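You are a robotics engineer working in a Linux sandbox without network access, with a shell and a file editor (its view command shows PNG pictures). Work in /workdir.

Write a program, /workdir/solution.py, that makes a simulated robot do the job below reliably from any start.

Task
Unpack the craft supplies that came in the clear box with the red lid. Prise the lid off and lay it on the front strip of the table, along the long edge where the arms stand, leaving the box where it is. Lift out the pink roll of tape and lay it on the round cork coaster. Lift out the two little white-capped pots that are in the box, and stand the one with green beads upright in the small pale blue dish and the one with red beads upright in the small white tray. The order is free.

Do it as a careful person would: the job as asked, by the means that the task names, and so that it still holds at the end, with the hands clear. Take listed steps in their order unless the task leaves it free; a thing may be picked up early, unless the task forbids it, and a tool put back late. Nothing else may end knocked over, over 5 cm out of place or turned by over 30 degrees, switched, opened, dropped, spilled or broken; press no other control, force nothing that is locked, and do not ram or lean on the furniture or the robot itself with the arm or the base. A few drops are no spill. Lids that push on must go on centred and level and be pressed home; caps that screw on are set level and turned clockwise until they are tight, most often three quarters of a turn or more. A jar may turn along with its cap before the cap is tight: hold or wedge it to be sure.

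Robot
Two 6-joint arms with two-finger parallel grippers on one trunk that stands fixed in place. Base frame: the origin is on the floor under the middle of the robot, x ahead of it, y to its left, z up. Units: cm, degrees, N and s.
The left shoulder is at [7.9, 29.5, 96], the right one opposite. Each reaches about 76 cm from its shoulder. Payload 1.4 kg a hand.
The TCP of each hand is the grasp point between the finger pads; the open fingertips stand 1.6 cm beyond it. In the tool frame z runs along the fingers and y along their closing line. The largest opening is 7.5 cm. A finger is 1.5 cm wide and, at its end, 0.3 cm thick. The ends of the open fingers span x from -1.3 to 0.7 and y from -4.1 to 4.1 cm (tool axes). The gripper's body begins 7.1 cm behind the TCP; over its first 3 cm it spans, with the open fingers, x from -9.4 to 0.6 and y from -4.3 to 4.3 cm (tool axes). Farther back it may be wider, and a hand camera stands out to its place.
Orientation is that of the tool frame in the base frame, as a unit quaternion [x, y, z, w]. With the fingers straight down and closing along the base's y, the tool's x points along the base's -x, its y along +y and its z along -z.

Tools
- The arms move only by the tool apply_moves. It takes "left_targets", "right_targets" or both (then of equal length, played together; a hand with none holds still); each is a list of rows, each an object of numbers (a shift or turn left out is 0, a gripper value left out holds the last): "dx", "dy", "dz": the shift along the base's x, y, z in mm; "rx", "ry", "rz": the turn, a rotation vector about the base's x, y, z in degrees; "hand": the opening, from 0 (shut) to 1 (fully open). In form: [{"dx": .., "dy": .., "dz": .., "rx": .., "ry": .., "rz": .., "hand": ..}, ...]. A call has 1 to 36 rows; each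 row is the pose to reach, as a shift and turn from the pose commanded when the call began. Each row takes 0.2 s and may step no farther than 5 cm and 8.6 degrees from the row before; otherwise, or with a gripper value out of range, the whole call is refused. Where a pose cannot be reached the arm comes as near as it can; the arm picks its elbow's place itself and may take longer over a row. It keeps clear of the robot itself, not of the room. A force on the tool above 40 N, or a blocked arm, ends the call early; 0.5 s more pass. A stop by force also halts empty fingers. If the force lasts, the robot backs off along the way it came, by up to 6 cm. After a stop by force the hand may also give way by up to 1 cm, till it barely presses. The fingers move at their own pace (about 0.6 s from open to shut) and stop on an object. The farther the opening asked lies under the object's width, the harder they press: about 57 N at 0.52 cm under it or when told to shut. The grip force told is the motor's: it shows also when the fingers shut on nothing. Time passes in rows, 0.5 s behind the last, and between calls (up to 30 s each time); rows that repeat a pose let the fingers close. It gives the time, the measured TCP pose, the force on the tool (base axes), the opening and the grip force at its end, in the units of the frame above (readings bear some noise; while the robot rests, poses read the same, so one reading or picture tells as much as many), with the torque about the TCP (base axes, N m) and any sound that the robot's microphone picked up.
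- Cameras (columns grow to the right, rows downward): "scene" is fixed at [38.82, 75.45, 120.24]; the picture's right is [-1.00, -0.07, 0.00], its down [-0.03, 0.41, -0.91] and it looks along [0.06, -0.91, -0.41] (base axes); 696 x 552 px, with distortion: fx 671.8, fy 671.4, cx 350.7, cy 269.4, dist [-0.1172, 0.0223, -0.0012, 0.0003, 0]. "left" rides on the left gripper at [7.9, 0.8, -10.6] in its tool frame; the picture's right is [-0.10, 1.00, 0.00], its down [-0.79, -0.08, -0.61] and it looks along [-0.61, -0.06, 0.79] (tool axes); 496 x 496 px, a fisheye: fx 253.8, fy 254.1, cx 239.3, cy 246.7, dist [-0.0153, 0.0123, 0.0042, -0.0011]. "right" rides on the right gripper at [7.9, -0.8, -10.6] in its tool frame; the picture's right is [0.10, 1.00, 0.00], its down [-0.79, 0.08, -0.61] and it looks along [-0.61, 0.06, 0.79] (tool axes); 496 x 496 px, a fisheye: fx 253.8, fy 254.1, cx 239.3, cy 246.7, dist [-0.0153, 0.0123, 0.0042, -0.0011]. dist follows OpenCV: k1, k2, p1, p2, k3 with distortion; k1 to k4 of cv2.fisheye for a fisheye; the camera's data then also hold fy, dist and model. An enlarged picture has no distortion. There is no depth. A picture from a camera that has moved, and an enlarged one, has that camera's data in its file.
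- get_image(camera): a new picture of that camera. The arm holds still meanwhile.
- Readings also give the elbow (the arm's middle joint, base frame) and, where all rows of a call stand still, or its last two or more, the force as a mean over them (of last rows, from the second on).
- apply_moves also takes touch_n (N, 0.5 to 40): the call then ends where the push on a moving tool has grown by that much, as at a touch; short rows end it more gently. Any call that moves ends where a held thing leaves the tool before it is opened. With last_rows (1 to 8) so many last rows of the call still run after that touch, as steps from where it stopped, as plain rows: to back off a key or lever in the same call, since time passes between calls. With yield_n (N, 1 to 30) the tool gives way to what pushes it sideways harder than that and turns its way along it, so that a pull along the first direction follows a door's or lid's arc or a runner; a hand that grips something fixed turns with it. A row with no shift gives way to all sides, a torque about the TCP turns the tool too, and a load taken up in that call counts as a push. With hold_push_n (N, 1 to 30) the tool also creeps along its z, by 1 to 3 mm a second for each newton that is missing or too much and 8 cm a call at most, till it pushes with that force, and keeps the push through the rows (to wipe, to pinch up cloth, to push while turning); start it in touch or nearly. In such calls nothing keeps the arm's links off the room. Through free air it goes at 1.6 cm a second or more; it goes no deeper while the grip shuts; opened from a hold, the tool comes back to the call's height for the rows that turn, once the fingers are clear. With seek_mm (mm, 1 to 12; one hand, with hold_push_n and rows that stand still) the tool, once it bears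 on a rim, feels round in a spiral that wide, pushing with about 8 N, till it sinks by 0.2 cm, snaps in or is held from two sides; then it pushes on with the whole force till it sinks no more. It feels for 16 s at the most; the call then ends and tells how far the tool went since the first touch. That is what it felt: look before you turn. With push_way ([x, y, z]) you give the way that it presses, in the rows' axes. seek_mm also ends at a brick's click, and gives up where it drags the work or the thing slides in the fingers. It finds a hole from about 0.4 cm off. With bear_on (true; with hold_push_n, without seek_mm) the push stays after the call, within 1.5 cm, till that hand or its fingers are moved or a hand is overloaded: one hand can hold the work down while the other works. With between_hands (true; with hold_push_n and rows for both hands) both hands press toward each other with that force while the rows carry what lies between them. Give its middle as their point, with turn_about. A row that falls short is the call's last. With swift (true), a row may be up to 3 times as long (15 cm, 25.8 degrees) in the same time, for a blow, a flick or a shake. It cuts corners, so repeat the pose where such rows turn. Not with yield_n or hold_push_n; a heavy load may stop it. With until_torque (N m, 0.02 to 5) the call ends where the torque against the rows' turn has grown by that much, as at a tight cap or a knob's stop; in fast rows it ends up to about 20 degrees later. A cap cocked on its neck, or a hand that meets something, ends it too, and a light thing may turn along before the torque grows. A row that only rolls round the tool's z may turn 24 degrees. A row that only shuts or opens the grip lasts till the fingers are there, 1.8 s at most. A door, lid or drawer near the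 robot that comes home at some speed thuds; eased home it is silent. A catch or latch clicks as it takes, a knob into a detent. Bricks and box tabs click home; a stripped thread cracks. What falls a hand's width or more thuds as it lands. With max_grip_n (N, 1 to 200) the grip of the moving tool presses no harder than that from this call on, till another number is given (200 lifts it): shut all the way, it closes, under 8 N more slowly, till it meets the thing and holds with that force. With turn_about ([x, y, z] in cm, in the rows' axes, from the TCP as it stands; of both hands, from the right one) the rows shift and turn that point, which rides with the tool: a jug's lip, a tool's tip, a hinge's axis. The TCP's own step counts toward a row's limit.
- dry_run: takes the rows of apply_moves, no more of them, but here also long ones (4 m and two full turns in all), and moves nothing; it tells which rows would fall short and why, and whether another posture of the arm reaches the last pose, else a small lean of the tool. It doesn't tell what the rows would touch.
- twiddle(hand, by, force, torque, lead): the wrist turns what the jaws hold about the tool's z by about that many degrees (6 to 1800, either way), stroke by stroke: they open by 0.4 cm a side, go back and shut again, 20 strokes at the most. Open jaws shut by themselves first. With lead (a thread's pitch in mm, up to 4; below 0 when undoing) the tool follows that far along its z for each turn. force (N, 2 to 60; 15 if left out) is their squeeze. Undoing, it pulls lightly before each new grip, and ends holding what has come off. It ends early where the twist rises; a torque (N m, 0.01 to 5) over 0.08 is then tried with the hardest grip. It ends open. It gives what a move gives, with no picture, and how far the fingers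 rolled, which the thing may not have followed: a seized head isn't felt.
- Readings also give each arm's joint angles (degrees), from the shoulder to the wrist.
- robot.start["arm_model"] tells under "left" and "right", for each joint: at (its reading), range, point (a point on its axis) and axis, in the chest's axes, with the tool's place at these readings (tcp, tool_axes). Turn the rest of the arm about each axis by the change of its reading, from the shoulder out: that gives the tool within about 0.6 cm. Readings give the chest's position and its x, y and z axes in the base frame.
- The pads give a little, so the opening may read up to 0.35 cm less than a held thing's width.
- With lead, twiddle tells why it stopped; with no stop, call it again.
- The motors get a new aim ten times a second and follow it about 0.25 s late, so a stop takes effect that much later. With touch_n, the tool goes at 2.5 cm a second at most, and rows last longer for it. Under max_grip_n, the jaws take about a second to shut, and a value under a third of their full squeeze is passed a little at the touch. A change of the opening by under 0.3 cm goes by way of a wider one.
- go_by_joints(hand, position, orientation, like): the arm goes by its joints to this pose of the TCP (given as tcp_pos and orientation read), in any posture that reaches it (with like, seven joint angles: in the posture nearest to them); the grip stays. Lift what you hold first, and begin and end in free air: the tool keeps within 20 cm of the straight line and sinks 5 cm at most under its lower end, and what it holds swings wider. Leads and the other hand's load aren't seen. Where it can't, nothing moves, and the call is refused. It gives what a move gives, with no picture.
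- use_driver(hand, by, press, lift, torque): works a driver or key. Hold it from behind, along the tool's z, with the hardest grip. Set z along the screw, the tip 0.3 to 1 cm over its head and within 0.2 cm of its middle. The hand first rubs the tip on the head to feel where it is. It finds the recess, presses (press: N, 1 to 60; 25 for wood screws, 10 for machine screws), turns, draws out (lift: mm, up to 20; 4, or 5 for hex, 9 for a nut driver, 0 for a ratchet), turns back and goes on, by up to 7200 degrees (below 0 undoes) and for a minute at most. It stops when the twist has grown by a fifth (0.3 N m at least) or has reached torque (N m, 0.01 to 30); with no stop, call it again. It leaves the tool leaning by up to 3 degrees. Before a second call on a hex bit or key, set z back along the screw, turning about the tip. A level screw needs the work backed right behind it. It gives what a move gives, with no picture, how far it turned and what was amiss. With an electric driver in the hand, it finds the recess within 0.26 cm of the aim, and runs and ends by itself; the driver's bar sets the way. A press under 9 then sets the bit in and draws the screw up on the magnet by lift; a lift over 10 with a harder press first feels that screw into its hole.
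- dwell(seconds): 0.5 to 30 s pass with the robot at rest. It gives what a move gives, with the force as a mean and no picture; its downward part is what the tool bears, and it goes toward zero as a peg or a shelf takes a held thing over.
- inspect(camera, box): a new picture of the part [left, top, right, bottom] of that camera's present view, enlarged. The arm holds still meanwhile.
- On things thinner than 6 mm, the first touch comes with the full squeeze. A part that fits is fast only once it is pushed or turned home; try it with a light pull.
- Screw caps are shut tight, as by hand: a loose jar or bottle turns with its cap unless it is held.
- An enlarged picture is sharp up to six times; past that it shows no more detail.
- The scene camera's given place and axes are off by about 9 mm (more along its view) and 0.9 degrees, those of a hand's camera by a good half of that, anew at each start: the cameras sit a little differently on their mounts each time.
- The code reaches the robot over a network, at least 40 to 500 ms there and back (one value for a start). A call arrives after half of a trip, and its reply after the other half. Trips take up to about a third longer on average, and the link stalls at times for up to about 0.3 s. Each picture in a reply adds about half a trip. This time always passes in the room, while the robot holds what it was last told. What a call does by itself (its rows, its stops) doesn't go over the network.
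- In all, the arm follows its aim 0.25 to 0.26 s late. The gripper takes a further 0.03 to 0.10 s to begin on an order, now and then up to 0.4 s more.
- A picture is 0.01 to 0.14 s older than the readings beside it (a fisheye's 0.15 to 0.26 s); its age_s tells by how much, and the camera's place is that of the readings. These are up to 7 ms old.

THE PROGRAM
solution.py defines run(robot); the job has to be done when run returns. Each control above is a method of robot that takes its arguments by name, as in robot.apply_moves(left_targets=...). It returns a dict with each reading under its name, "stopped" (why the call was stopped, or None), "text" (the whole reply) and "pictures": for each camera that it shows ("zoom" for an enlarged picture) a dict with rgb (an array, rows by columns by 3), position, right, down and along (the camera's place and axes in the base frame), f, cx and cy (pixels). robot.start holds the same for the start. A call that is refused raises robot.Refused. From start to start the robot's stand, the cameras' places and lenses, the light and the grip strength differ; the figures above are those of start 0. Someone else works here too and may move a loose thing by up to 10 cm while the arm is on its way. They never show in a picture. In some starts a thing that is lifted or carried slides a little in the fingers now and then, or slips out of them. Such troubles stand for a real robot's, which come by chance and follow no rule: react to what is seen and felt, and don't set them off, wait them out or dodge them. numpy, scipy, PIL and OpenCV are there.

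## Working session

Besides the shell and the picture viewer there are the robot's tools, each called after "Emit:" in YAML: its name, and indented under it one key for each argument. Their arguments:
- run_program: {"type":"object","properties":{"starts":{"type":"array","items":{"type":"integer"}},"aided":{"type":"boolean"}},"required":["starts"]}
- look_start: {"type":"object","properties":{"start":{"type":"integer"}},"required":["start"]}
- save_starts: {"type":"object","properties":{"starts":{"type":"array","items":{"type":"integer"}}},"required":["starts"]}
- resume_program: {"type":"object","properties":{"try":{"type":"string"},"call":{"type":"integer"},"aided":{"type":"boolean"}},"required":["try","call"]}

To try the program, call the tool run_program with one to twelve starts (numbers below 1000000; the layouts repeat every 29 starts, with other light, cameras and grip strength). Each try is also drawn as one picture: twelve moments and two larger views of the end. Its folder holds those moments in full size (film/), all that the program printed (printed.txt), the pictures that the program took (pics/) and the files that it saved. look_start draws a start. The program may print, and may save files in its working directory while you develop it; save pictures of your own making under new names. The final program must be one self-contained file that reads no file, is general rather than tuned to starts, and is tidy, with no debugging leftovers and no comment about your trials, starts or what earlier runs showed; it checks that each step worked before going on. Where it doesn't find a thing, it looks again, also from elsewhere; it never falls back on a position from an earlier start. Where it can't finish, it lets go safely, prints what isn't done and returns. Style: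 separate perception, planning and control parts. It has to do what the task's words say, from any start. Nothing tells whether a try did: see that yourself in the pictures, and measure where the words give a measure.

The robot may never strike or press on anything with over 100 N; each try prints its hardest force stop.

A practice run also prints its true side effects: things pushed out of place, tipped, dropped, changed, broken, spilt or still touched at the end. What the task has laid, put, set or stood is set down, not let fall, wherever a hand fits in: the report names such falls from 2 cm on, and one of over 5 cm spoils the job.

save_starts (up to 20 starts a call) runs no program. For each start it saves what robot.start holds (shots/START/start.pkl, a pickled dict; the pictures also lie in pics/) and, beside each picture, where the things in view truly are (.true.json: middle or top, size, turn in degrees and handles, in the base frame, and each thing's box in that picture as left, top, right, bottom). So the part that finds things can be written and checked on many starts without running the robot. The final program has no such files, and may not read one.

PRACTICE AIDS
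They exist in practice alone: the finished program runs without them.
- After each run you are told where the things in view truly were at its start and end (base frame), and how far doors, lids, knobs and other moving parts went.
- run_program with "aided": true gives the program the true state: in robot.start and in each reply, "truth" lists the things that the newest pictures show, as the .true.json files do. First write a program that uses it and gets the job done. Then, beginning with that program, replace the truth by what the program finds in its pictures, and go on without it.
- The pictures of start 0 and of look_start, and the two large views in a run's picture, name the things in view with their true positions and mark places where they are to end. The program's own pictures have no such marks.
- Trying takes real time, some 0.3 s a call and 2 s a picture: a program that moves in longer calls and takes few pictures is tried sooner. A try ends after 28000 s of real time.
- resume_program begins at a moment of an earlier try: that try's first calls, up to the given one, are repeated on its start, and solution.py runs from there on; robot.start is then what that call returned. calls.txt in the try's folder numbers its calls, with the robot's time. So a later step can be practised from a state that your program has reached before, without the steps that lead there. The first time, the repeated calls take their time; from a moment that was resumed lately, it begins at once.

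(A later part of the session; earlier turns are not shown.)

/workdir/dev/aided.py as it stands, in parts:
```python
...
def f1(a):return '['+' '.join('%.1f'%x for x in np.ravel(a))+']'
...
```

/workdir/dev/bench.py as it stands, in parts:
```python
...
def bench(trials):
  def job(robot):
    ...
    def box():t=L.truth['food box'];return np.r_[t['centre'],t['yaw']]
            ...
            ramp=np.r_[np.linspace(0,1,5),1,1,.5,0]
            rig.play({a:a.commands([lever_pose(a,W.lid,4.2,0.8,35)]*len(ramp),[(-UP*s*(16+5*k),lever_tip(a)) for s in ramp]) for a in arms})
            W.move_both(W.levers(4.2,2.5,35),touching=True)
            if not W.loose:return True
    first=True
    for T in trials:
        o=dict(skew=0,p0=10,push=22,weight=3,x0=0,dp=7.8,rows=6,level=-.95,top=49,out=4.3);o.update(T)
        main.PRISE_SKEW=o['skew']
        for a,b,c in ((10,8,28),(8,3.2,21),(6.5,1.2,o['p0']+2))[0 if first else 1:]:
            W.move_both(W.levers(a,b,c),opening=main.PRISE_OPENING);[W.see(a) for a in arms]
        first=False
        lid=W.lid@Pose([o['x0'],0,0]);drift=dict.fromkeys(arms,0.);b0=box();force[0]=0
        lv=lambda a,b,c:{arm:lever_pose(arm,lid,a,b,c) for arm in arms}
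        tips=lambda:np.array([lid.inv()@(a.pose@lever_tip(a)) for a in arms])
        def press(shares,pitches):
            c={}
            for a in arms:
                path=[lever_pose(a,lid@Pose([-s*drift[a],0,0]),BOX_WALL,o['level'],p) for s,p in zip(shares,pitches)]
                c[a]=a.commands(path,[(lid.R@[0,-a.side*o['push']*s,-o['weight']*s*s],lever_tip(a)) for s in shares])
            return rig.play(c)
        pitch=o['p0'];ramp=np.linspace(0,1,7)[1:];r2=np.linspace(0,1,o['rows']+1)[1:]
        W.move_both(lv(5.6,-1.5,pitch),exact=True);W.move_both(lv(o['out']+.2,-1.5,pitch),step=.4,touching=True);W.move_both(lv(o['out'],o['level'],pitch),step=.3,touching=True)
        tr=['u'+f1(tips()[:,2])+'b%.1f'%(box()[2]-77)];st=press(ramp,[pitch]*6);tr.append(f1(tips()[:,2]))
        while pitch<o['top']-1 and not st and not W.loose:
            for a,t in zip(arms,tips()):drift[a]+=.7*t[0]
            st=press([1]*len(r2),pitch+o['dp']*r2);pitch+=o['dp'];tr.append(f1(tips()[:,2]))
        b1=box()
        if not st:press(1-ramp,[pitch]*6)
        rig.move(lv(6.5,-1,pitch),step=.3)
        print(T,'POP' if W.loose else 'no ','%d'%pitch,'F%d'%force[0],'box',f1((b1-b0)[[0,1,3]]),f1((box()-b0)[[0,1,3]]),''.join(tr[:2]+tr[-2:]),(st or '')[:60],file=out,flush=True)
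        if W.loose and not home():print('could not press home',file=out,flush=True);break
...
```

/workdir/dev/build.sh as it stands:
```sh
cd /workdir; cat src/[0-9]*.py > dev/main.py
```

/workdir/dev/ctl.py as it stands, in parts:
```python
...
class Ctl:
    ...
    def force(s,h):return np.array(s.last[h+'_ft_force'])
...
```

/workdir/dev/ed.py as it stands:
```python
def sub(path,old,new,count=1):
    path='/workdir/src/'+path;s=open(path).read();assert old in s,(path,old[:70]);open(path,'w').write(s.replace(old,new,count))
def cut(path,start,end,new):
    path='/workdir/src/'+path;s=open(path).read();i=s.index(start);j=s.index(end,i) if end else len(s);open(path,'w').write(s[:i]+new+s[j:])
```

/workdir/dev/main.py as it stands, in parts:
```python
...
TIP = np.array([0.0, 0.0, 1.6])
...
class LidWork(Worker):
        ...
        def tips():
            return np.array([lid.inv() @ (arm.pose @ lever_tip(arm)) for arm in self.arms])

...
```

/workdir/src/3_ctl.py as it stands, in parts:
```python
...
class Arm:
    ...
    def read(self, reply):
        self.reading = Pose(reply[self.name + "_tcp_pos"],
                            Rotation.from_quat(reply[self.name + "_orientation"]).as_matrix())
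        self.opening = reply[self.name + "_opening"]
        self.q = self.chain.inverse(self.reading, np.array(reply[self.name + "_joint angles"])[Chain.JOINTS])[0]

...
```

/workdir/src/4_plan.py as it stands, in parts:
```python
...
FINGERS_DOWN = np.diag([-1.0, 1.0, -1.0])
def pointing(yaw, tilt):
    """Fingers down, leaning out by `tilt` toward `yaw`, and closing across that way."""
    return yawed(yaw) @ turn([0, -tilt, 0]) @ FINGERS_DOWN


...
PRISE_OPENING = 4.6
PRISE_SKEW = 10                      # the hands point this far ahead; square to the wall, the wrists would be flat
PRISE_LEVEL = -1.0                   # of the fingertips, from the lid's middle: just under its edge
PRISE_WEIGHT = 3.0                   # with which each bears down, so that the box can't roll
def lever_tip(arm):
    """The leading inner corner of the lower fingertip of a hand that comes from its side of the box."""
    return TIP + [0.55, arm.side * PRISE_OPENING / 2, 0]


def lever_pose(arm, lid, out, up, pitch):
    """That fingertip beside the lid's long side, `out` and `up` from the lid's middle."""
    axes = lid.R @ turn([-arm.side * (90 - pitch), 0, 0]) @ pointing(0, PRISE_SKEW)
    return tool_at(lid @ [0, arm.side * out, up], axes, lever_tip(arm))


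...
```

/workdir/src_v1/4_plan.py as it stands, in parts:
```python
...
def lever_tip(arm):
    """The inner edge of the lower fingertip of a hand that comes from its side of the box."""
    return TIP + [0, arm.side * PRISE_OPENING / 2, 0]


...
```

```bash
cd /workdir && cat runs/034_start*/bench.txt | sed "s/'//g"
```

```text
{push: 14} POP 48 F15 box [0.3 -0.3 0.0] [0.0 -0.2 0.0] u[-1.3 -1.2]b0.0[-1.3 -1.2][-1.4 -1.4][-1.7 -1.6] 
{push: 18} POP 41 F18 box [0.5 -0.3 1.0] [0.3 -0.2 1.0] u[-1.5 -1.3]b0.0[-1.5 -1.3][-1.2 -1.1][-2.0 -1.4] 
{push: 22} POP 41 F22 box [0.7 -0.3 1.0] [0.4 -0.3 0.0] u[-1.3 -1.4]b0.0[-1.2 -1.4][-1.0 -1.2][-1.9 -1.8] 
{push: 26} no  33 F25 box [0.5 -0.3 0.0] [0.3 -0.3 -1.0] u[-1.3 -1.5]b0.0[-1.3 -1.4][-1.0 -1.2][-0.9 -1.2] 
{push: 14, weight: 0} no  33 F15 box [0.7 -0.2 2.0] [0.6 -0.2 1.0] u[-1.4 -1.3]b0.0[-1.3 -1.2][-1.1 -1.0][-1.0 -1.0] 
{push: 18, weight: 0} no  33 F18 box [0.8 -0.3 1.0] [0.5 -0.3 0.0] u[-1.3 -1.4]b0.0[-1.3 -1.3][-0.9 -1.2][-0.9 -1.2] 
{push: 22, weight: 0} no  25 F21 box [0.7 -0.3 1.0] [0.6 -0.3 0.0] u[-1.2 -1.3]b0.0[-0.9 -1.2][-0.9 -1.1][-0.8 -1.0] 
{push: 14, dp: 32, rows: 8, top: 41} no  42 F14 box [0.4 -0.5 2.0] [0.4 -0.4 1.0] u[-1.5 -1.3]b0.0[-1.5 -1.4][-1.5 -1.4][-2.3 -1.4] 
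{push: 18, dp: 32, rows: 8, top: 41} no  42 F17 box [0.6 -0.3 1.0] [0.4 -0.1 0.0] u[-1.6 -1.4]b0.0[-1.6 -1.4][-1.6 -1.4][-1.2 -1.9] 
{push: 22, dp: 32, rows: 8, top: 41} POP 42 F20 box [0.9 -0.5 1.0] [0.6 -0.2 0.0] u[-1.4 -1.4]b0.0[-1.3 -1.4][-1.3 -1.4][-1.4 -1.3] 
{push: 14, x0: -3.5} no  17 F15 box [0.2 -0.1 1.0] [0.1 -0.1 1.0] u[-1.1 -1.2]b0.0[-1.2 -1.2][-1.2 -1.2][-0.9 -1.1] 
{push: 18, x0: -3.5} no  25 F17 box [0.6 -0.1 1.0] [0.6 -0.2 0.0] u[-1.3 -1.0]b0.0[-1.3 -1.1][-1.1 -1.0][-0.9 -0.9] 
{push: 22, x0: -3.5} no  25 F21 box [0.5 -0.2 1.0] [0.4 -0.3 0.0] u[-1.6 -1.1]b0.0[-1.5 -1.1][-1.3 -1.0][-1.1 -0.9] 
{push: 14, p0: 6} no  45 F18 box [1.2 -0.4 0.0] [0.4 -0.3 -1.0] u[-1.8 -1.4]b0.0[-1.7 -1.5][-1.1 -1.3][-2.0 -1.6] 
{push: 18, p0: 6} no  29 F19 box [0.8 -0.4 1.0] [0.7 -0.3 0.0] u[-1.1 -1.4]b0.0[-1.1 -1.5][-0.7 -1.4][-0.6 -1.3] 
{push: 22, p0: 6} no  21 F22 box [0.7 -0.5 0.0] [0.7 -0.3 0.0] u[-1.6 -1.0]b0.0[-1.5 -1.1][-1.3 -0.9][-1.1 -0.9] 
{push: 14, level: -0.5} no  25 F15 box [0.6 -0.2 1.0] [0.5 -0.1 0.0] u[-1.3 -1.0]b0.0[-1.3 -1.0][-1.1 -0.9][-1.0 -0.9] 
{push: 18, level: -0.5} no  25 F20 box [0.4 -0.3 1.0] [0.3 -0.5 0.0] u[-1.3 -1.0]b0.0[-1.2 -1.0][-1.1 -1.0][-0.9 -1.0] 
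{push: 22, level: -0.5} no  10 F22 box [0.2 -0.2 2.0] [0.3 -0.5 2.0] u[-0.9 -0.5]b0.1[-0.9 -0.7]u[-0.9 -0.5]b0.1[-0.9 -0.7] 
{push: 14} POP 48 F14 box [0.4 -0.3 0.0] [0.2 -0.1 0.0] u[-1.4 -1.1]b0.0[-1.3 -1.1][-1.2 -1.3][-1.4 -1.6] 
{push: 18} POP 48 F18 box [0.5 -0.4 0.0] [0.2 -0.1 0.0] u[-1.3 -1.1]b0.0[-1.2 -1.1][-1.0 -1.3][-1.2 -1.5] 
{push: 22} no  25 F21 box [0.2 -0.2 0.0] [0.2 -0.2 0.0] u[-1.3 -1.1]b0.0[-1.2 -1.1][-1.1 -1.0][-1.0 -0.9] 
{push: 26} no  25 F24 box [0.3 -0.1 1.0] [0.3 0.0 1.0] u[-1.3 -1.0]b0.0[-1.2 -1.0][-1.1 -0.9][-1.0 -0.8] 
{push: 14, weight: 0} no  25 F15 box [0.5 -0.1 0.0] [0.5 -0.1 0.0] u[-1.3 -1.0]b0.0[-1.2 -0.9][-1.1 -0.9][-0.9 -0.8] 
{push: 18, weight: 0} no  25 F18 box [0.4 -0.2 1.0] [0.4 -0.1 1.0] u[-1.2 -1.0]b0.1[-1.0 -1.1][-1.0 -0.9][-0.9 -0.9] 
{push: 22, weight: 0} no  33 F21 box [1.0 -0.2 1.0] [0.8 0.0 1.0] u[-1.3 -1.1]b0.0[-1.0 -1.0][-0.8 -0.9][-0.8 -0.8] 
{push: 14, dp: 32, rows: 8, top: 41} no  42 F14 box [0.5 -0.6 0.0] [0.4 -0.3 0.0] u[-1.2 -1.2]b0.1[-1.2 -1.3][-1.2 -1.3][-0.9 -1.9] 
{push: 18, dp: 32, rows: 8, top: 41} no  42 F16 box [0.7 -0.3 1.0] [0.5 -0.2 1.0] u[-1.3 -1.1]b0.0[-1.3 -1.1][-1.3 -1.1][-0.9 -1.3] 
{push: 22, dp: 32, rows: 8, top: 41} no  42 F22 box [0.8 -0.5 0.0] [0.5 -0.2 0.0] u[-1.4 -1.2]b0.0[-1.3 -1.2][-1.3 -1.2][-0.8 -1.3] 
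{push: 14, x0: -3.5} POP 48 F17 box [0.6 -0.3 0.0] [0.5 -0.2 -1.0] u[-1.1 -1.2]b0.0[-1.1 -1.2][-1.0 -1.4][-1.1 -1.5] 
{push: 18, x0: -3.5} POP 41 F17 box [0.7 -0.4 1.0] [0.6 -0.3 0.0] u[-1.2 -1.1]b0.1[-1.2 -1.2][-0.8 -1.2][-0.7 -1.2] 
{push: 22, x0: -3.5} POP 33 F22 box [0.9 -0.4 0.0] [0.8 -0.3 -1.0] u[-1.2 -1.2]b0.0[-1.1 -1.2][-0.8 -1.1][-0.6 -1.1] 
{push: 14, p0: 6} no  52 F16 box [1.0 -0.5 -1.0] [0.7 -0.3 1.0] u[-1.3 -1.1]b0.0[-1.3 -1.2][-1.7 -2.2][-1.4 -1.8] 
{push: 18, p0: 6} POP 45 F20 box [0.7 -0.7 -1.0] [0.5 -0.3 -1.0] u[-1.3 -1.1]b0.0[-1.2 -1.2][-0.8 -1.2][-1.0 -1.5] 
{push: 22, p0: 6} no  21 F22 box [0.4 -0.1 0.0] [0.4 0.0 0.0] u[-1.3 -1.0]b0.0[-1.2 -1.0][-1.1 -0.9][-0.9 -0.9] 
{push: 14, level: -0.5} no  48 F19 box [0.9 -0.4 0.0] [0.2 -0.2 -2.0] u[-1.1 -1.1]b0.0[-1.1 -1.1][-0.9 -1.3][-1.2 -1.6] 
{push: 18, level: -0.5} no  25 F17 box [0.4 -0.3 1.0] [0.3 -0.2 1.0] u[-0.9 -0.8]b0.0[-0.9 -0.8][-0.7 -0.9][-0.6 -0.9] 
{push: 22, level: -0.5} no  25 F20 box [0.7 -0.2 0.0] [0.5 -0.1 0.0] u[-1.2 -0.9]b0.0[-1.1 -0.9][-1.0 -0.9][-0.9 -0.9] 
```

```bash
cd /workdir && python - <<'E'
s=open('dev/bench.py').read()
s=s.replace("""        while pitch<o['top']-1 and not st and not W.loose:
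""","""        popat=pitch if W.loose else 0;zs=[]
        while pitch<(40 if W.loose else o['top']-1) and not st:
""").replace("tr.append(f1(tips()[:,2]))\n        b1","tr.append(f1(tips()[:,2]));popat=popat or W.loose*pitch;zs.append((box()[2]-77,L.truth['food box']['tilt']))\n        b1")
s=s.replace("'%d'%pitch,'F%d'%force[0],'box',f1((b1-b0)[[0,1,3]]),","'%d/%d'%(popat,pitch),'lift',f1(np.max(zs,0)),'box',").replace("''.join(tr[:2]+tr[-2:])","''.join(tr[:1]+tr[-1:])").replace("print(T,","print(*T.values(),")
open('dev/bench.py','w').write(s)
E
cat > solution.py <<'E'
import sys;sys.path.insert(0,'/workdir/dev')
from bench import bench
run=bench([dict(skew=s,p0=p0,push=p,weight=w,level=l) for p,w,l in ((22,0,-.95),(22,1.5,-.95),(26,1.5,-.7),(16,0,-.95),(26,0,-.95)) for s,p0 in ((0,10),(10,10),(10,14))])
E
```

```text
(no output)
```

Emit:
run_program:
  starts: [105,107,108]
  aided: true

```text
start 105: the program ran to its end; ended at 129 s after 75 calls; force stops 0; side effects: none; picture: runs/035_start105/film.png
truly, at the start (base frame, cm): food box middle [46.0, 7.0, 77.0], turned 0.0 degrees; roll of washi tape middle [41.5, 7.0, 75.1], turned -90.0 degrees; round cork coaster middle [58.0, -5.0, 74.2], turned -90.0 degrees; pot of green drills middle [46.2, 7.0, 76.6], turned -90.0 degrees; small glazed dish middle [60.2, 7.2, 74.8], turned -90.0 degrees; pot of red drills middle [50.8, 7.0, 76.6], turned -90.0 degrees; white drill tray middle [62.0, 18.5, 74.5], turned -96.0 degrees; lid middle [46.0, 7.0, 79.9], turned 0.0 degrees; pink drill pen middle [57.0, 17.5, 74.6], turned -87.0 degrees; lid of the clear wax pot middle [59.8, 29.0, 75.4], turned -90.0 degrees; piece of pink wax middle [59.8, 29.0, 74.8], turned -40.0 degrees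; clear wax pot middle [59.8, 29.0, 74.7], turned -90.0 degrees; lid of the clear wax pot middle [61.5, 33.5, 75.4], turned -90.0 degrees; piece of pink wax middle [61.5, 33.5, 74.8], turned -65.0 degrees; clear wax pot middle [61.5, 33.5, 74.7], turned -90.0 degrees; cream drawstring pouch middle [64.8, 42.8, 75.3]
truly, at the end (base frame, cm): food box middle [48.1, 3.9, 77.0], turned 29.0 degrees; roll of washi tape middle [44.1, 3.0, 75.1], turned -44.0 degrees; round cork coaster middle [58.0, -5.0, 74.2], turned -90.0 degrees; pot of green drills middle [47.1, 5.0, 76.6], turned -102.0 degrees; small glazed dish middle [60.2, 7.2, 74.8], turned -90.0 degrees; pot of red drills middle [49.8, 6.5, 76.6], turned -127.0 degrees; white drill tray middle [62.0, 18.5, 74.5], turned -96.0 degrees; lid of the pot of green drills middle [47.1, 5.0, 78.7], turned -102.0 degrees; lid middle [43.6, 9.6, 78.9], turned 10.0 degrees; lid of the pot of red drills middle [49.8, 6.5, 78.7], turned -127.0 degrees; multi-placer of the pink drill pen middle [57.3, 11.5, 74.4], turned -87.0 degrees; pink drill pen middle [57.0, 17.5, 74.6], turned -87.0 degrees; lid of the clear wax pot middle [59.8, 29.0, 75.4], turned -90.0 degrees; piece of pink wax middle [59.8, 29.0, 74.8], turned -40.0 degrees; clear wax pot middle [59.8, 29.0, 74.7], turned -90.0 degrees; lid of the clear wax pot middle [61.5, 33.5, 75.4], turned -90.0 degrees
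truly, parts that move: upper arm of the tweezers turns from 0 (shut) to 3 (open) degrees: -0 at the start, -0 to -0 on the way, -0 at the end

start 107: the program ran to its end; ended at 118 s after 76 calls; force stops 0; side effects: drill pot red tipped; drill pot green tipped; kit box tipped; kit box was pushed out of place; picture: runs/035_start107/film.png
truly, at the start (base frame, cm): food box middle [46.0, 2.0, 77.0], turned 0.0 degrees; roll of washi tape middle [41.5, 2.0, 75.1], turned -90.0 degrees; round cork coaster middle [58.0, -10.0, 74.2], turned -90.0 degrees; pot of green drills middle [46.2, 2.0, 76.6], turned -90.0 degrees; small glazed dish middle [60.2, 2.2, 74.8], turned -90.0 degrees; pot of red drills middle [50.8, 2.0, 76.6], turned -90.0 degrees; white drill tray middle [62.0, 13.5, 74.5], turned -96.0 degrees; lid middle [46.0, 2.0, 79.9], turned 0.0 degrees; multi-placer of the pink drill pen middle [57.3, 6.5, 74.4], turned -87.0 degrees; pink drill pen middle [57.0, 12.5, 74.6], turned -87.0 degrees; blue drill pen middle [58.5, -30.0, 74.6], turned -102.0 degrees; lid of the clear wax pot middle [59.8, 24.0, 75.4], turned -90.0 degrees; piece of pink wax middle [59.8, 24.0, 74.8], turned -40.0 degrees; clear wax pot middle [59.8, 24.0, 74.7], turned -90.0 degrees; lid of the clear wax pot middle [61.5, 28.5, 75.4], turned -90.0 degrees; piece of pink wax middle [61.5, 28.5, 74.8], turned -65.0 degrees
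truly, at the end (base frame, cm): food box middle [45.4, 3.4, 78.2], turned 22.0 degrees; roll of washi tape middle [42.2, 0.7, 76.5], turned -2.0 degrees; round cork coaster middle [58.0, -10.0, 74.2], turned -90.0 degrees; pot of green drills middle [45.3, 3.5, 76.1], turned -18.0 degrees; small glazed dish middle [60.2, 2.2, 74.8], turned -90.0 degrees; pot of red drills middle [49.3, 5.1, 76.1], turned -119.0 degrees; white drill tray middle [62.0, 13.5, 74.5], turned -96.0 degrees; lid middle [44.2, 6.4, 79.0], turned 22.0 degrees; lid of the pot of green drills middle [44.5, 5.4, 76.5], turned -18.0 degrees; lid of the pot of red drills middle [48.6, 7.0, 76.5], turned -119.0 degrees; multi-placer of the pink drill pen middle [57.3, 6.5, 74.4], turned -87.0 degrees; pink drill pen middle [57.0, 12.5, 74.6], turned -87.0 degrees; lid of the clear wax pot middle [59.8, 24.0, 75.4], turned -90.0 degrees; piece of pink wax middle [59.8, 24.0, 74.8], turned -40.0 degrees; clear wax pot middle [59.8, 24.0, 74.7], turned -90.0 degrees; lid of the clear wax pot middle [61.5, 28.5, 75.4], turned -90.0 degrees
truly, parts that move: upper arm of the tweezers turns from 0 (shut) to 3 (open) degrees: -0 at the start, -0 to -0 on the way, -0 at the end

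start 108: the program ran to its end; ended at 451 s after 241 calls; force stops 0; side effects: drill pot red tipped; drill pot green tipped; kit box tipped; kit box was pushed out of place; picture: runs/035_start108/film.png
truly, at the start (base frame, cm): food box middle [41.0, -3.0, 77.0], turned 0.0 degrees; roll of washi tape middle [36.5, -3.0, 75.1], turned -90.0 degrees; round cork coaster middle [53.0, -15.0, 74.2], turned -90.0 degrees; pot of green drills middle [41.2, -3.0, 76.6], turned -90.0 degrees; small glazed dish middle [55.2, -2.8, 74.8], turned -90.0 degrees; pot of red drills middle [45.8, -3.0, 76.6], turned -90.0 degrees; white drill tray middle [57.0, 8.5, 74.5], turned -96.0 degrees; lid middle [41.0, -3.0, 79.9], turned 0.0 degrees; pink drill pen middle [52.0, 7.5, 74.6], turned -87.0 degrees; lid of the clear wax pot middle [54.8, 19.0, 75.4], turned -90.0 degrees; piece of pink wax middle [54.8, 19.0, 74.8], turned -40.0 degrees; clear wax pot middle [54.8, 19.0, 74.7], turned -90.0 degrees; lid of the clear wax pot middle [56.5, 23.5, 75.4], turned -90.0 degrees; piece of pink wax middle [56.5, 23.5, 74.8], turned -65.0 degrees; clear wax pot middle [56.5, 23.5, 74.7], turned -90.0 degrees; cream drawstring pouch middle [59.8, 32.8, 75.3]
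truly, at the end (base frame, cm): food box middle [45.7, -1.4, 78.1], turned -56.0 degrees; roll of washi tape middle [45.0, 2.3, 76.5], turned 136.0 degrees; round cork coaster middle [53.0, -15.0, 74.2], turned -90.0 degrees; pot of green drills middle [45.7, -1.4, 75.9], turned 152.0 degrees; small glazed dish middle [56.7, -2.8, 74.8], turned -78.0 degrees; pot of red drills middle [47.5, -4.2, 76.0], turned -87.0 degrees; white drill tray middle [57.0, 8.5, 74.5], turned -96.0 degrees; lid middle [42.3, -4.1, 78.9], turned -47.0 degrees; multi-placer of the pink drill pen middle [52.3, 1.5, 74.4], turned -87.0 degrees; pink drill pen middle [52.0, 7.5, 74.6], turned -87.0 degrees; lid of the clear wax pot middle [54.8, 19.0, 75.4], turned -90.0 degrees; piece of pink wax middle [54.8, 19.0, 74.8], turned -40.0 degrees; clear wax pot middle [54.8, 19.0, 74.7], turned -90.0 degrees; blue drill pen middle [53.5, -35.0, 74.6], turned -102.0 degrees; black pointed tweezers middle [70.7, 2.0, 74.0], turned -90.0 degrees; upper arm of the tweezers middle [72.0, 2.0, 74.3], turned to -0.0 degrees (shut 0.0, open 3.0)
truly, parts that move: upper arm of the tweezers turns from 0 (shut) to 3 (open) degrees: -0 at the start, -0 to -0 on the way, -0 at the end
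Traceback (most recent call last):
  File "/workdir/dev/aided.py", line 53, in run
    try:(job or main.run)(robot)
        ~~~~~~~~~~~~~~~~~^^^^^^^
  File "/workdir/dev/bench.py", line 49, in job
    if W.loose and not home():print('could not press home',file=out,flush=True);break
                       ~~~~^^
  File "/workdir/dev/bench.py", line 16, in home
    W.move_both(W.levers(7,3,35));[W.see(a) for a in arms]
    ~~~~~~~~~~~^^^^^^^^^^^^^^^^^^
  File "/workdir/dev/main.py", line 1258, in move_both
    raise Trouble(stopped)
main.Trouble: the arm fell short of its aim
```

```bash
cd /workdir && for f in runs/035_start*/bench.txt; do echo $f; cat $f; done
```

```text
runs/035_start105/bench.txt
0 10 22 0 -0.95 POP 33/41 lift [0.0 0.0] box [0.4 -0.1 0.0] u[-1.3 -1.4]b0.0[-1.1 -1.2] 
10 10 22 0 -0.95 POP 17/41 lift [2.3 39.0] box [1.9 -3.0 29.0] u[-1.5 -1.2]b0.0[-0.6 3.1] stopped in row 6 (right hand): the arm was blocked (hand on 
could not press home
runs/035_start107/bench.txt
0 10 22 0 -0.95 POP 33/41 lift [0.0 0.0] box [0.4 0.0 1.0] u[-1.3 -1.2]b0.0[-1.1 -0.8] 
10 10 22 0 -0.95 POP 41/41 lift [1.5 31.0] box [0.1 0.2 28.0] u[-1.4 -1.3]b0.0[-0.7 2.6] 
could not press home
runs/035_start108/bench.txt
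0 10 22 0 -0.95 POP 25/41 lift [0.0 0.0] box [0.4 -0.1 0.0] u[-1.3 -1.1]b0.0[-0.9 -0.8] 
10 10 22 0 -0.95 POP 17/41 lift [0.0 0.0] box [0.4 -0.3 4.0] u[-1.2 -1.0]b0.0[-0.6 -0.6] 
10 14 22 0 -0.95 POP 29/45 lift [0.2 3.0] box [0.4 -0.3 0.0] u[-1.3 -1.2]b0.0[-0.7 -0.6] 
0 10 22 1.5 -0.95 POP 33/41 lift [0.0 0.0] box [0.7 -0.3 0.0] u[-1.2 -1.4]b0.0[-0.7 -1.2] 
10 10 22 1.5 -0.95 POP 25/41 lift [0.0 0.0] box [0.7 -0.4 3.0] u[-1.3 -1.0]b0.0[-0.7 -0.8] 
10 14 22 1.5 -0.95 POP 21/45 lift [0.0 0.0] box [0.4 -0.3 4.0] u[-1.2 -1.1]b0.0[-0.7 -1.0] 
0 10 26 1.5 -0.7 POP 41/41 lift [1.6 38.0] box [0.5 -0.5 0.0] u[-1.0 -1.5]b0.0[0.5 -2.1] 
10 10 26 1.5 -0.7 POP 25/41 lift [0.0 0.0] box [0.7 -0.5 -2.0] u[-1.3 -1.4]b0.0[-0.6 -1.3] 
10 14 26 1.5 -0.7 POP 29/45 lift [0.0 0.0] box [0.2 0.5 -41.0] u[-1.3 -1.2]b0.1[-0.7 -1.3] 
```

```bash
cd /workdir && cat > /tmp/e.py <<'E'
import sys;sys.path.insert(0,'/workdir/dev')
from ed import *
sub('4_plan.py','''PRISE_SKEW = 10                      # the hands point this far ahead; square to the wall, the wrists would be flat
''','')
sub('4_plan.py','''    """The leading inner corner of the lower fingertip of a hand that comes from its side of the box."""
    return TIP + [0.55, arm.side * PRISE_OPENING / 2, 0]''','''    """The inner edge of the lower fingertip of a hand that comes from its side of the box."""
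    return TIP + [0, arm.side * PRISE_OPENING / 2, 0]''')
sub('4_plan.py','''@ pointing(0, PRISE_SKEW)''','''@ FINGERS_DOWN''')
E
python /tmp/e.py; sh dev/build.sh; sed -i "s/(6.5,1.2,o\['p0'\]+2)/(6.5,1.2,14)/" dev/bench.py
cat > solution.py <<'E'
import sys;sys.path.insert(0,'/workdir/dev')
from bench import bench
run=bench([dict(push=p,weight=w,p0=p0) for p0 in (10,13) for p,w in ((22,3),(27,3.7),(31,4.5),(27,2.8),(19,2))])
E
```

```text
(no output)
```

Emit:
run_program:
  starts: [105,107,108,109]
  aided: true

```text
start 105: the program ran to its end; ended at 453 s after 272 calls; force stops 0; side effects: none; picture: runs/036_start105/film.png
truly, at the start (base frame, cm): food box middle [46.0, 7.0, 77.0], turned 0.0 degrees; roll of washi tape middle [41.5, 7.0, 75.1], turned -90.0 degrees; round cork coaster middle [58.0, -5.0, 74.2], turned -90.0 degrees; pot of green drills middle [46.2, 7.0, 76.6], turned -90.0 degrees; small glazed dish middle [60.2, 7.2, 74.8], turned -90.0 degrees; pot of red drills middle [50.8, 7.0, 76.6], turned -90.0 degrees; white drill tray middle [62.0, 18.5, 74.5], turned -96.0 degrees; lid middle [46.0, 7.0, 79.9], turned 0.0 degrees; pink drill pen middle [57.0, 17.5, 74.6], turned -87.0 degrees; lid of the clear wax pot middle [59.8, 29.0, 75.4], turned -90.0 degrees; piece of pink wax middle [59.8, 29.0, 74.8], turned -40.0 degrees; clear wax pot middle [59.8, 29.0, 74.7], turned -90.0 degrees; lid of the clear wax pot middle [61.5, 33.5, 75.4], turned -90.0 degrees; piece of pink wax middle [61.5, 33.5, 74.8], turned -65.0 degrees; clear wax pot middle [61.5, 33.5, 74.7], turned -90.0 degrees; cream drawstring pouch middle [64.8, 42.8, 75.3]
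truly, at the end (base frame, cm): food box middle [42.7, 6.1, 77.0], turned -6.0 degrees; roll of washi tape middle [38.3, 6.5, 75.1], turned -95.0 degrees; round cork coaster middle [58.0, -5.0, 74.2], turned -90.0 degrees; pot of green drills middle [43.0, 6.1, 76.6], turned -96.0 degrees; small glazed dish middle [60.2, 7.2, 74.8], turned -90.0 degrees; pot of red drills middle [47.5, 5.7, 76.6], turned -96.0 degrees; white drill tray middle [62.0, 18.5, 74.5], turned -96.0 degrees; lid middle [42.7, 6.1, 79.9], turned -6.0 degrees; pink drill pen middle [57.0, 17.5, 74.6], turned -87.0 degrees; lid of the clear wax pot middle [59.8, 29.0, 75.4], turned -90.0 degrees; piece of pink wax middle [59.8, 29.0, 74.8], turned -40.0 degrees; clear wax pot middle [59.8, 29.0, 74.7], turned -90.0 degrees; lid of the clear wax pot middle [61.5, 33.5, 75.4], turned -90.0 degrees; piece of pink wax middle [61.5, 33.5, 74.8], turned -65.0 degrees; clear wax pot middle [61.5, 33.5, 74.7], turned -90.0 degrees; blue drill pen middle [58.5, -25.0, 74.6], turned -102.0 degrees

start 107: the program ran to its end; ended at 116 s after 77 calls; force stops 0; side effects: kit box was pushed out of place; kit box is still touched; kit box/cap is still touched; picture: runs/036_start107/film.png
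truly, at the start (base frame, cm): food box middle [46.0, 2.0, 77.0], turned 0.0 degrees; roll of washi tape middle [41.5, 2.0, 75.1], turned -90.0 degrees; round cork coaster middle [58.0, -10.0, 74.2], turned -90.0 degrees; pot of green drills middle [46.2, 2.0, 76.6], turned -90.0 degrees; small glazed dish middle [60.2, 2.2, 74.8], turned -90.0 degrees; pot of red drills middle [50.8, 2.0, 76.6], turned -90.0 degrees; white drill tray middle [62.0, 13.5, 74.5], turned -96.0 degrees; lid middle [46.0, 2.0, 79.9], turned 0.0 degrees; multi-placer of the pink drill pen middle [57.3, 6.5, 74.4], turned -87.0 degrees; pink drill pen middle [57.0, 12.5, 74.6], turned -87.0 degrees; blue drill pen middle [58.5, -30.0, 74.6], turned -102.0 degrees; lid of the clear wax pot middle [59.8, 24.0, 75.4], turned -90.0 degrees; piece of pink wax middle [59.8, 24.0, 74.8], turned -40.0 degrees; clear wax pot middle [59.8, 24.0, 74.7], turned -90.0 degrees; lid of the clear wax pot middle [61.5, 28.5, 75.4], turned -90.0 degrees; piece of pink wax middle [61.5, 28.5, 74.8], turned -65.0 degrees
truly, at the end (base frame, cm): food box middle [45.7, 2.0, 80.4], turned 4.0 degrees; roll of washi tape middle [41.2, 2.0, 78.4], turned -86.0 degrees; round cork coaster middle [58.0, -10.0, 74.2], turned -90.0 degrees; pot of green drills middle [46.0, 0.3, 79.2], turned -87.0 degrees; small glazed dish middle [60.2, 2.2, 74.8], turned -90.0 degrees; pot of red drills middle [50.0, 0.5, 79.2], turned -68.0 degrees; white drill tray middle [62.0, 13.5, 74.5], turned -96.0 degrees; lid middle [45.7, 0.9, 83.4], turned 3.0 degrees; lid of the pot of red drills middle [50.0, -0.2, 81.2], turned -68.0 degrees; multi-placer of the pink drill pen middle [57.3, 6.5, 74.4], turned -87.0 degrees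; pink drill pen middle [57.0, 12.5, 74.6], turned -87.0 degrees; lid of the clear wax pot middle [59.8, 24.0, 75.4], turned -90.0 degrees; piece of pink wax middle [59.8, 24.0, 74.8], turned -40.0 degrees; clear wax pot middle [59.8, 24.0, 74.7], turned -90.0 degrees; lid of the clear wax pot middle [61.5, 28.5, 75.4], turned -90.0 degrees; piece of pink wax middle [61.5, 28.5, 74.8], turned -65.0 degrees
Traceback (most recent call last):
  File "/workdir/dev/aided.py", line 53, in run
    try:(job or main.run)(robot)
        ~~~~~~~~~~~~~~~~~^^^^^^^
  File "/workdir/dev/bench.py", line 49, in job
    if W.loose and not home():print('could not press home',file=out,flush=True);break
                       ~~~~^^
  File "/workdir/dev/bench.py", line 16, in home
    W.move_both(W.levers(7,3,35));[W.see(a) for a in arms]
    ~~~~~~~~~~~^^^^^^^^^^^^^^^^^^
  File "/workdir/dev/main.py", line 1257, in move_both
    raise Trouble(stopped)
main.Trouble: the arm fell short of its aim

start 108: the program ran to its end; ended at 508 s after 273 calls; force stops 0; side effects: kit box was pushed out of place; picture: runs/036_start108/film.png
truly, at the start (base frame, cm): food box middle [41.0, -3.0, 77.0], turned 0.0 degrees; roll of washi tape middle [36.5, -3.0, 75.1], turned -90.0 degrees; round cork coaster middle [53.0, -15.0, 74.2], turned -90.0 degrees; pot of green drills middle [41.2, -3.0, 76.6], turned -90.0 degrees; small glazed dish middle [55.2, -2.8, 74.8], turned -90.0 degrees; pot of red drills middle [45.8, -3.0, 76.6], turned -90.0 degrees; white drill tray middle [57.0, 8.5, 74.5], turned -96.0 degrees; lid middle [41.0, -3.0, 79.9], turned 0.0 degrees; pink drill pen middle [52.0, 7.5, 74.6], turned -87.0 degrees; lid of the clear wax pot middle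 [54.8, 19.0, 75.4], turned -90.0 degrees; piece of pink wax middle [54.8, 19.0, 74.8], turned -40.0 degrees; clear wax pot middle [54.8, 19.0, 74.7], turned -90.0 degrees; lid of the clear wax pot middle [56.5, 23.5, 75.4], turned -90.0 degrees; piece of pink wax middle [56.5, 23.5, 74.8], turned -65.0 degrees; clear wax pot middle [56.5, 23.5, 74.7], turned -90.0 degrees; cream drawstring pouch middle [59.8, 32.8, 75.3]
truly, at the end (base frame, cm): food box middle [46.1, -5.1, 77.0], turned 0.0 degrees; roll of washi tape middle [41.6, -5.1, 75.1], turned -90.0 degrees; round cork coaster middle [53.0, -15.0, 74.2], turned -90.0 degrees; pot of green drills middle [46.3, -5.1, 76.6], turned -90.0 degrees; small glazed dish middle [57.7, -2.9, 74.8], turned -84.0 degrees; pot of red drills middle [51.0, -5.1, 76.6], turned -90.0 degrees; white drill tray middle [57.0, 8.5, 74.5], turned -96.0 degrees; lid middle [46.1, -5.1, 79.9], turned 0.0 degrees; multi-placer of the pink drill pen middle [52.3, 1.5, 74.4], turned -87.0 degrees; pink drill pen middle [52.0, 7.5, 74.6], turned -87.0 degrees; lid of the clear wax pot middle [54.8, 19.0, 75.4], turned -90.0 degrees; piece of pink wax middle [54.8, 19.0, 74.8], turned -40.0 degrees; clear wax pot middle [54.8, 19.0, 74.7], turned -90.0 degrees; black pointed tweezers middle [70.7, 2.0, 74.0], turned -90.0 degrees; upper arm of the tweezers middle [72.0, 2.0, 74.3], turned to -0.0 degrees (shut 0.0, open 3.0); lid of the clear wax pot middle [56.5, 23.5, 75.4], turned -90.0 degrees
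truly, parts that move: upper arm of the tweezers turns from 0 (shut) to 3 (open) degrees: -0 at the start, -0 to -0 on the way, -0 at the end

start 109: the program ran to its end; ended at 314 s after 215 calls; force stops 0; side effects: kit box was pushed out of place; kit box is still touched; kit box/cap is still touched; picture: runs/036_start109/film.png
truly, at the start (base frame, cm): food box middle [36.0, 2.0, 77.0], turned 0.0 degrees; roll of washi tape middle [31.5, 2.0, 75.1], turned -90.0 degrees; round cork coaster middle [48.0, -10.0, 74.2], turned -90.0 degrees; pot of green drills middle [36.2, 2.0, 76.6], turned -90.0 degrees; small glazed dish middle [50.2, 2.2, 74.8], turned -90.0 degrees; pot of red drills middle [40.8, 2.0, 76.6], turned -90.0 degrees; white drill tray middle [52.0, 13.5, 74.5], turned -96.0 degrees; lid middle [36.0, 2.0, 79.9], turned 0.0 degrees; blue drill pen middle [48.5, -30.0, 74.6], turned -102.0 degrees; pink drill pen middle [47.0, 12.5, 74.6], turned -87.0 degrees; multi-placer of the pink drill pen middle [47.3, 6.5, 74.4], turned -87.0 degrees; lid of the clear wax pot middle [49.8, 24.0, 75.4], turned -90.0 degrees; multi-placer of the blue drill pen middle [47.2, -35.9, 74.4], turned -102.0 degrees; piece of pink wax middle [49.8, 24.0, 74.8], turned -40.0 degrees; clear wax pot middle [49.8, 24.0, 74.7], turned -90.0 degrees; lid of the clear wax pot middle [51.5, 28.5, 75.4], turned -90.0 degrees
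truly, at the end (base frame, cm): food box middle [38.9, 2.2, 82.3], turned 0.0 degrees; roll of washi tape middle [34.5, 2.1, 80.1], turned -90.0 degrees; round cork coaster middle [48.0, -10.0, 74.2], turned -90.0 degrees; pot of green drills middle [39.1, 3.8, 81.1], turned -90.0 degrees; small glazed dish middle [50.2, 2.2, 74.8], turned -90.0 degrees; pot of red drills middle [43.3, 3.9, 81.2], turned -98.0 degrees; white drill tray middle [52.0, 13.5, 74.5], turned -96.0 degrees; lid of the pot of green drills middle [39.0, 4.7, 83.0], turned -90.0 degrees; lid middle [38.8, 3.5, 85.2], turned 1.0 degrees; lid of the pot of red drills middle [43.2, 4.7, 83.1], turned -98.0 degrees; multi-placer of the pink drill pen middle [47.3, 6.5, 74.4], turned -87.0 degrees; pink drill pen middle [47.0, 12.5, 74.6], turned -87.0 degrees; lid of the clear wax pot middle [49.8, 24.0, 75.4], turned -90.0 degrees; piece of pink wax middle [49.8, 24.0, 74.8], turned -40.0 degrees; clear wax pot middle [49.8, 24.0, 74.7], turned -90.0 degrees; lid of the clear wax pot middle [51.5, 28.5, 75.4], turned -90.0 degrees
Traceback (most recent call last):
  File "/workdir/dev/aided.py", line 53, in run
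    try:(job or main.run)(robot)
        ~~~~~~~~~~~~~~~~~^^^^^^^
  File "/workdir/dev/bench.py", line 49, in job
    if W.loose and not home():print('could not press home',file=out,flush=True);break
                       ~~~~^^
  File "/workdir/dev/bench.py", line 16, in home
    W.move_both(W.levers(7,3,35));[W.see(a) for a in arms]
    ~~~~~~~~~~~^^^^^^^^^^^^^^^^^^
  File "/workdir/dev/main.py", line 1257, in move_both
    raise Trouble(stopped)
main.Trouble: the arm fell short of its aim
```

```bash
cd /workdir && for f in runs/036_start*/bench.txt; do echo $f; cat $f; done
```

```text
runs/036_start105/bench.txt
22 3 10 no  0/48 lift [0.0 0.0] box [0.4 -0.1 0.0] u[-1.1 -1.5]b0.0[-1.8 -1.9] stopped in row 6 (left hand): the arm was blocked (hand on s
27 3.7 10 POP 25/41 lift [0.0 0.0] box [-0.6 -0.2 -1.0] u[-1.0 -1.6]b0.0[-0.8 -1.4] 
31 4.5 10 POP 17/41 lift [0.1 1.0] box [0.1 -0.2 1.0] u[-1.2 -0.9]b0.0[-1.4 -1.2] stopped in row 6 (left hand): the arm was blocked (hand on s
27 2.8 10 POP 25/41 lift [0.0 0.0] box [-1.0 0.1 1.0] u[-1.4 -1.1]b0.0[-2.0 -0.8] 
19 2 10 POP 33/41 lift [0.1 2.0] box [-1.1 -0.1 -4.0] u[-1.3 -1.1]b0.0[-1.0 -0.7] 
22 3 13 POP 36/44 lift [0.0 0.0] box [-0.5 0.0 -2.0] u[-1.2 -1.2]b0.0[-1.1 -1.0] 
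27 3.7 13 POP 44/44 lift [0.0 0.0] box [-0.4 0.0 0.0] u[-1.5 -1.4]b0.0[-2.1 -1.1] 
31 4.5 13 POP 36/44 lift [0.0 0.0] box [0.3 -0.2 1.0] u[-1.4 -1.2]b0.0[-1.6 -1.5] stopped in row 6 (left hand): the arm was blocked (hand on s
27 2.8 13 POP 36/44 lift [0.0 0.0] box [-0.3 0.0 -1.0] u[-1.3 -1.2]b0.0[-1.2 -0.9] 
19 2 13 POP 44/44 lift [0.1 2.0] box [0.0 0.0 0.0] u[-1.4 -1.5]b0.0[-1.5 -1.1] 
runs/036_start107/bench.txt
22 3 10 POP 33/41 lift [0.0 0.0] box [0.3 0.1 1.0] u[-1.2 -1.3]b0.0[-1.0 -1.1] 
27 3.7 10 POP 33/41 lift [0.0 0.0] box [0.5 0.1 0.0] u[-1.3 -1.2]b0.0[-1.0 -0.8] 
31 4.5 10 POP 33/41 lift [0.0 0.0] box [0.7 0.1 1.0] u[-1.3 -1.3]b0.0[-0.9 -0.9] 
runs/036_start108/bench.txt
22 3 10 POP 33/41 lift [0.0 0.0] box [0.1 -0.3 0.0] u[-1.5 -1.2]b0.1[-1.2 -1.2] 
27 3.7 10 POP 33/41 lift [0.0 0.0] box [0.4 -0.3 0.0] u[-1.3 -1.3]b0.0[-0.9 -1.1] 
31 4.5 10 POP 25/41 lift [0.0 0.0] box [0.5 -0.2 0.0] u[-1.3 -1.2]b0.0[-0.9 -1.0] 
27 2.8 10 POP 17/41 lift [0.0 0.0] box [0.4 -0.1 0.0] u[-1.2 -0.9]b0.0[-0.7 -0.6] 
19 2 10 POP 25/41 lift [0.0 0.0] box [0.9 -0.1 -1.0] u[-1.2 -1.2]b0.0[-0.8 -0.9] 
22 3 13 POP 36/44 lift [0.0 0.0] box [0.6 -0.4 0.0] u[-1.3 -1.2]b0.0[-0.9 -1.1] 
27 3.7 13 POP 28/44 lift [0.0 0.0] box [0.7 0.0 0.0] u[-1.3 -1.1]b0.0[-1.0 -1.0] 
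31 4.5 13 POP 20/44 lift [0.0 0.0] box [0.5 -0.3 0.0] u[-1.5 -1.1]b0.0[-1.1 -1.1] 
27 2.8 13 POP 28/44 lift [0.0 0.0] box [0.7 -0.2 0.0] u[-1.3 -1.2]b0.0[-0.9 -1.1] 
19 2 13 POP 28/44 lift [0.0 0.0] box [0.6 -0.4 0.0] u[-1.3 -1.2]b0.0[-1.0 -1.2] 
runs/036_start109/bench.txt
22 3 10 POP 25/41 lift [0.0 0.0] box [0.1 0.0 0.0] u[-1.1 -1.0]b0.0[-0.9 -0.8] 
27 3.7 10 POP 17/41 lift [0.0 0.0] box [0.1 0.0 0.0] u[-1.1 -0.9]b0.0[-0.8 -0.6] 
31 4.5 10 POP 25/41 lift [0.0 0.0] box [0.1 0.0 0.0] u[-1.0 -1.0]b0.0[-0.7 -0.8] 
27 2.8 10 POP 33/41 lift [0.0 0.0] box [0.3 0.0 1.0] u[-1.4 -1.1]b0.1[-1.2 -0.8] 
19 2 10 POP 41/41 lift [0.0 0.0] box [0.3 0.0 0.0] u[-1.3 -1.2]b0.1[-1.1 -0.9] 
22 3 13 POP 36/44 lift [0.0 0.0] box [0.3 -0.2 0.0] u[-1.2 -1.3]b0.1[-0.9 -1.1] 
27 3.7 13 POP 20/44 lift [0.0 0.0] box [0.5 0.2 0.0] u[-1.1 -1.1]b0.0[-0.7 -0.6] 
31 4.5 13 POP 36/44 lift [0.0 0.0] box [0.6 0.0 0.0] u[-1.2 -1.3]b0.0[-0.8 -0.9] 
```

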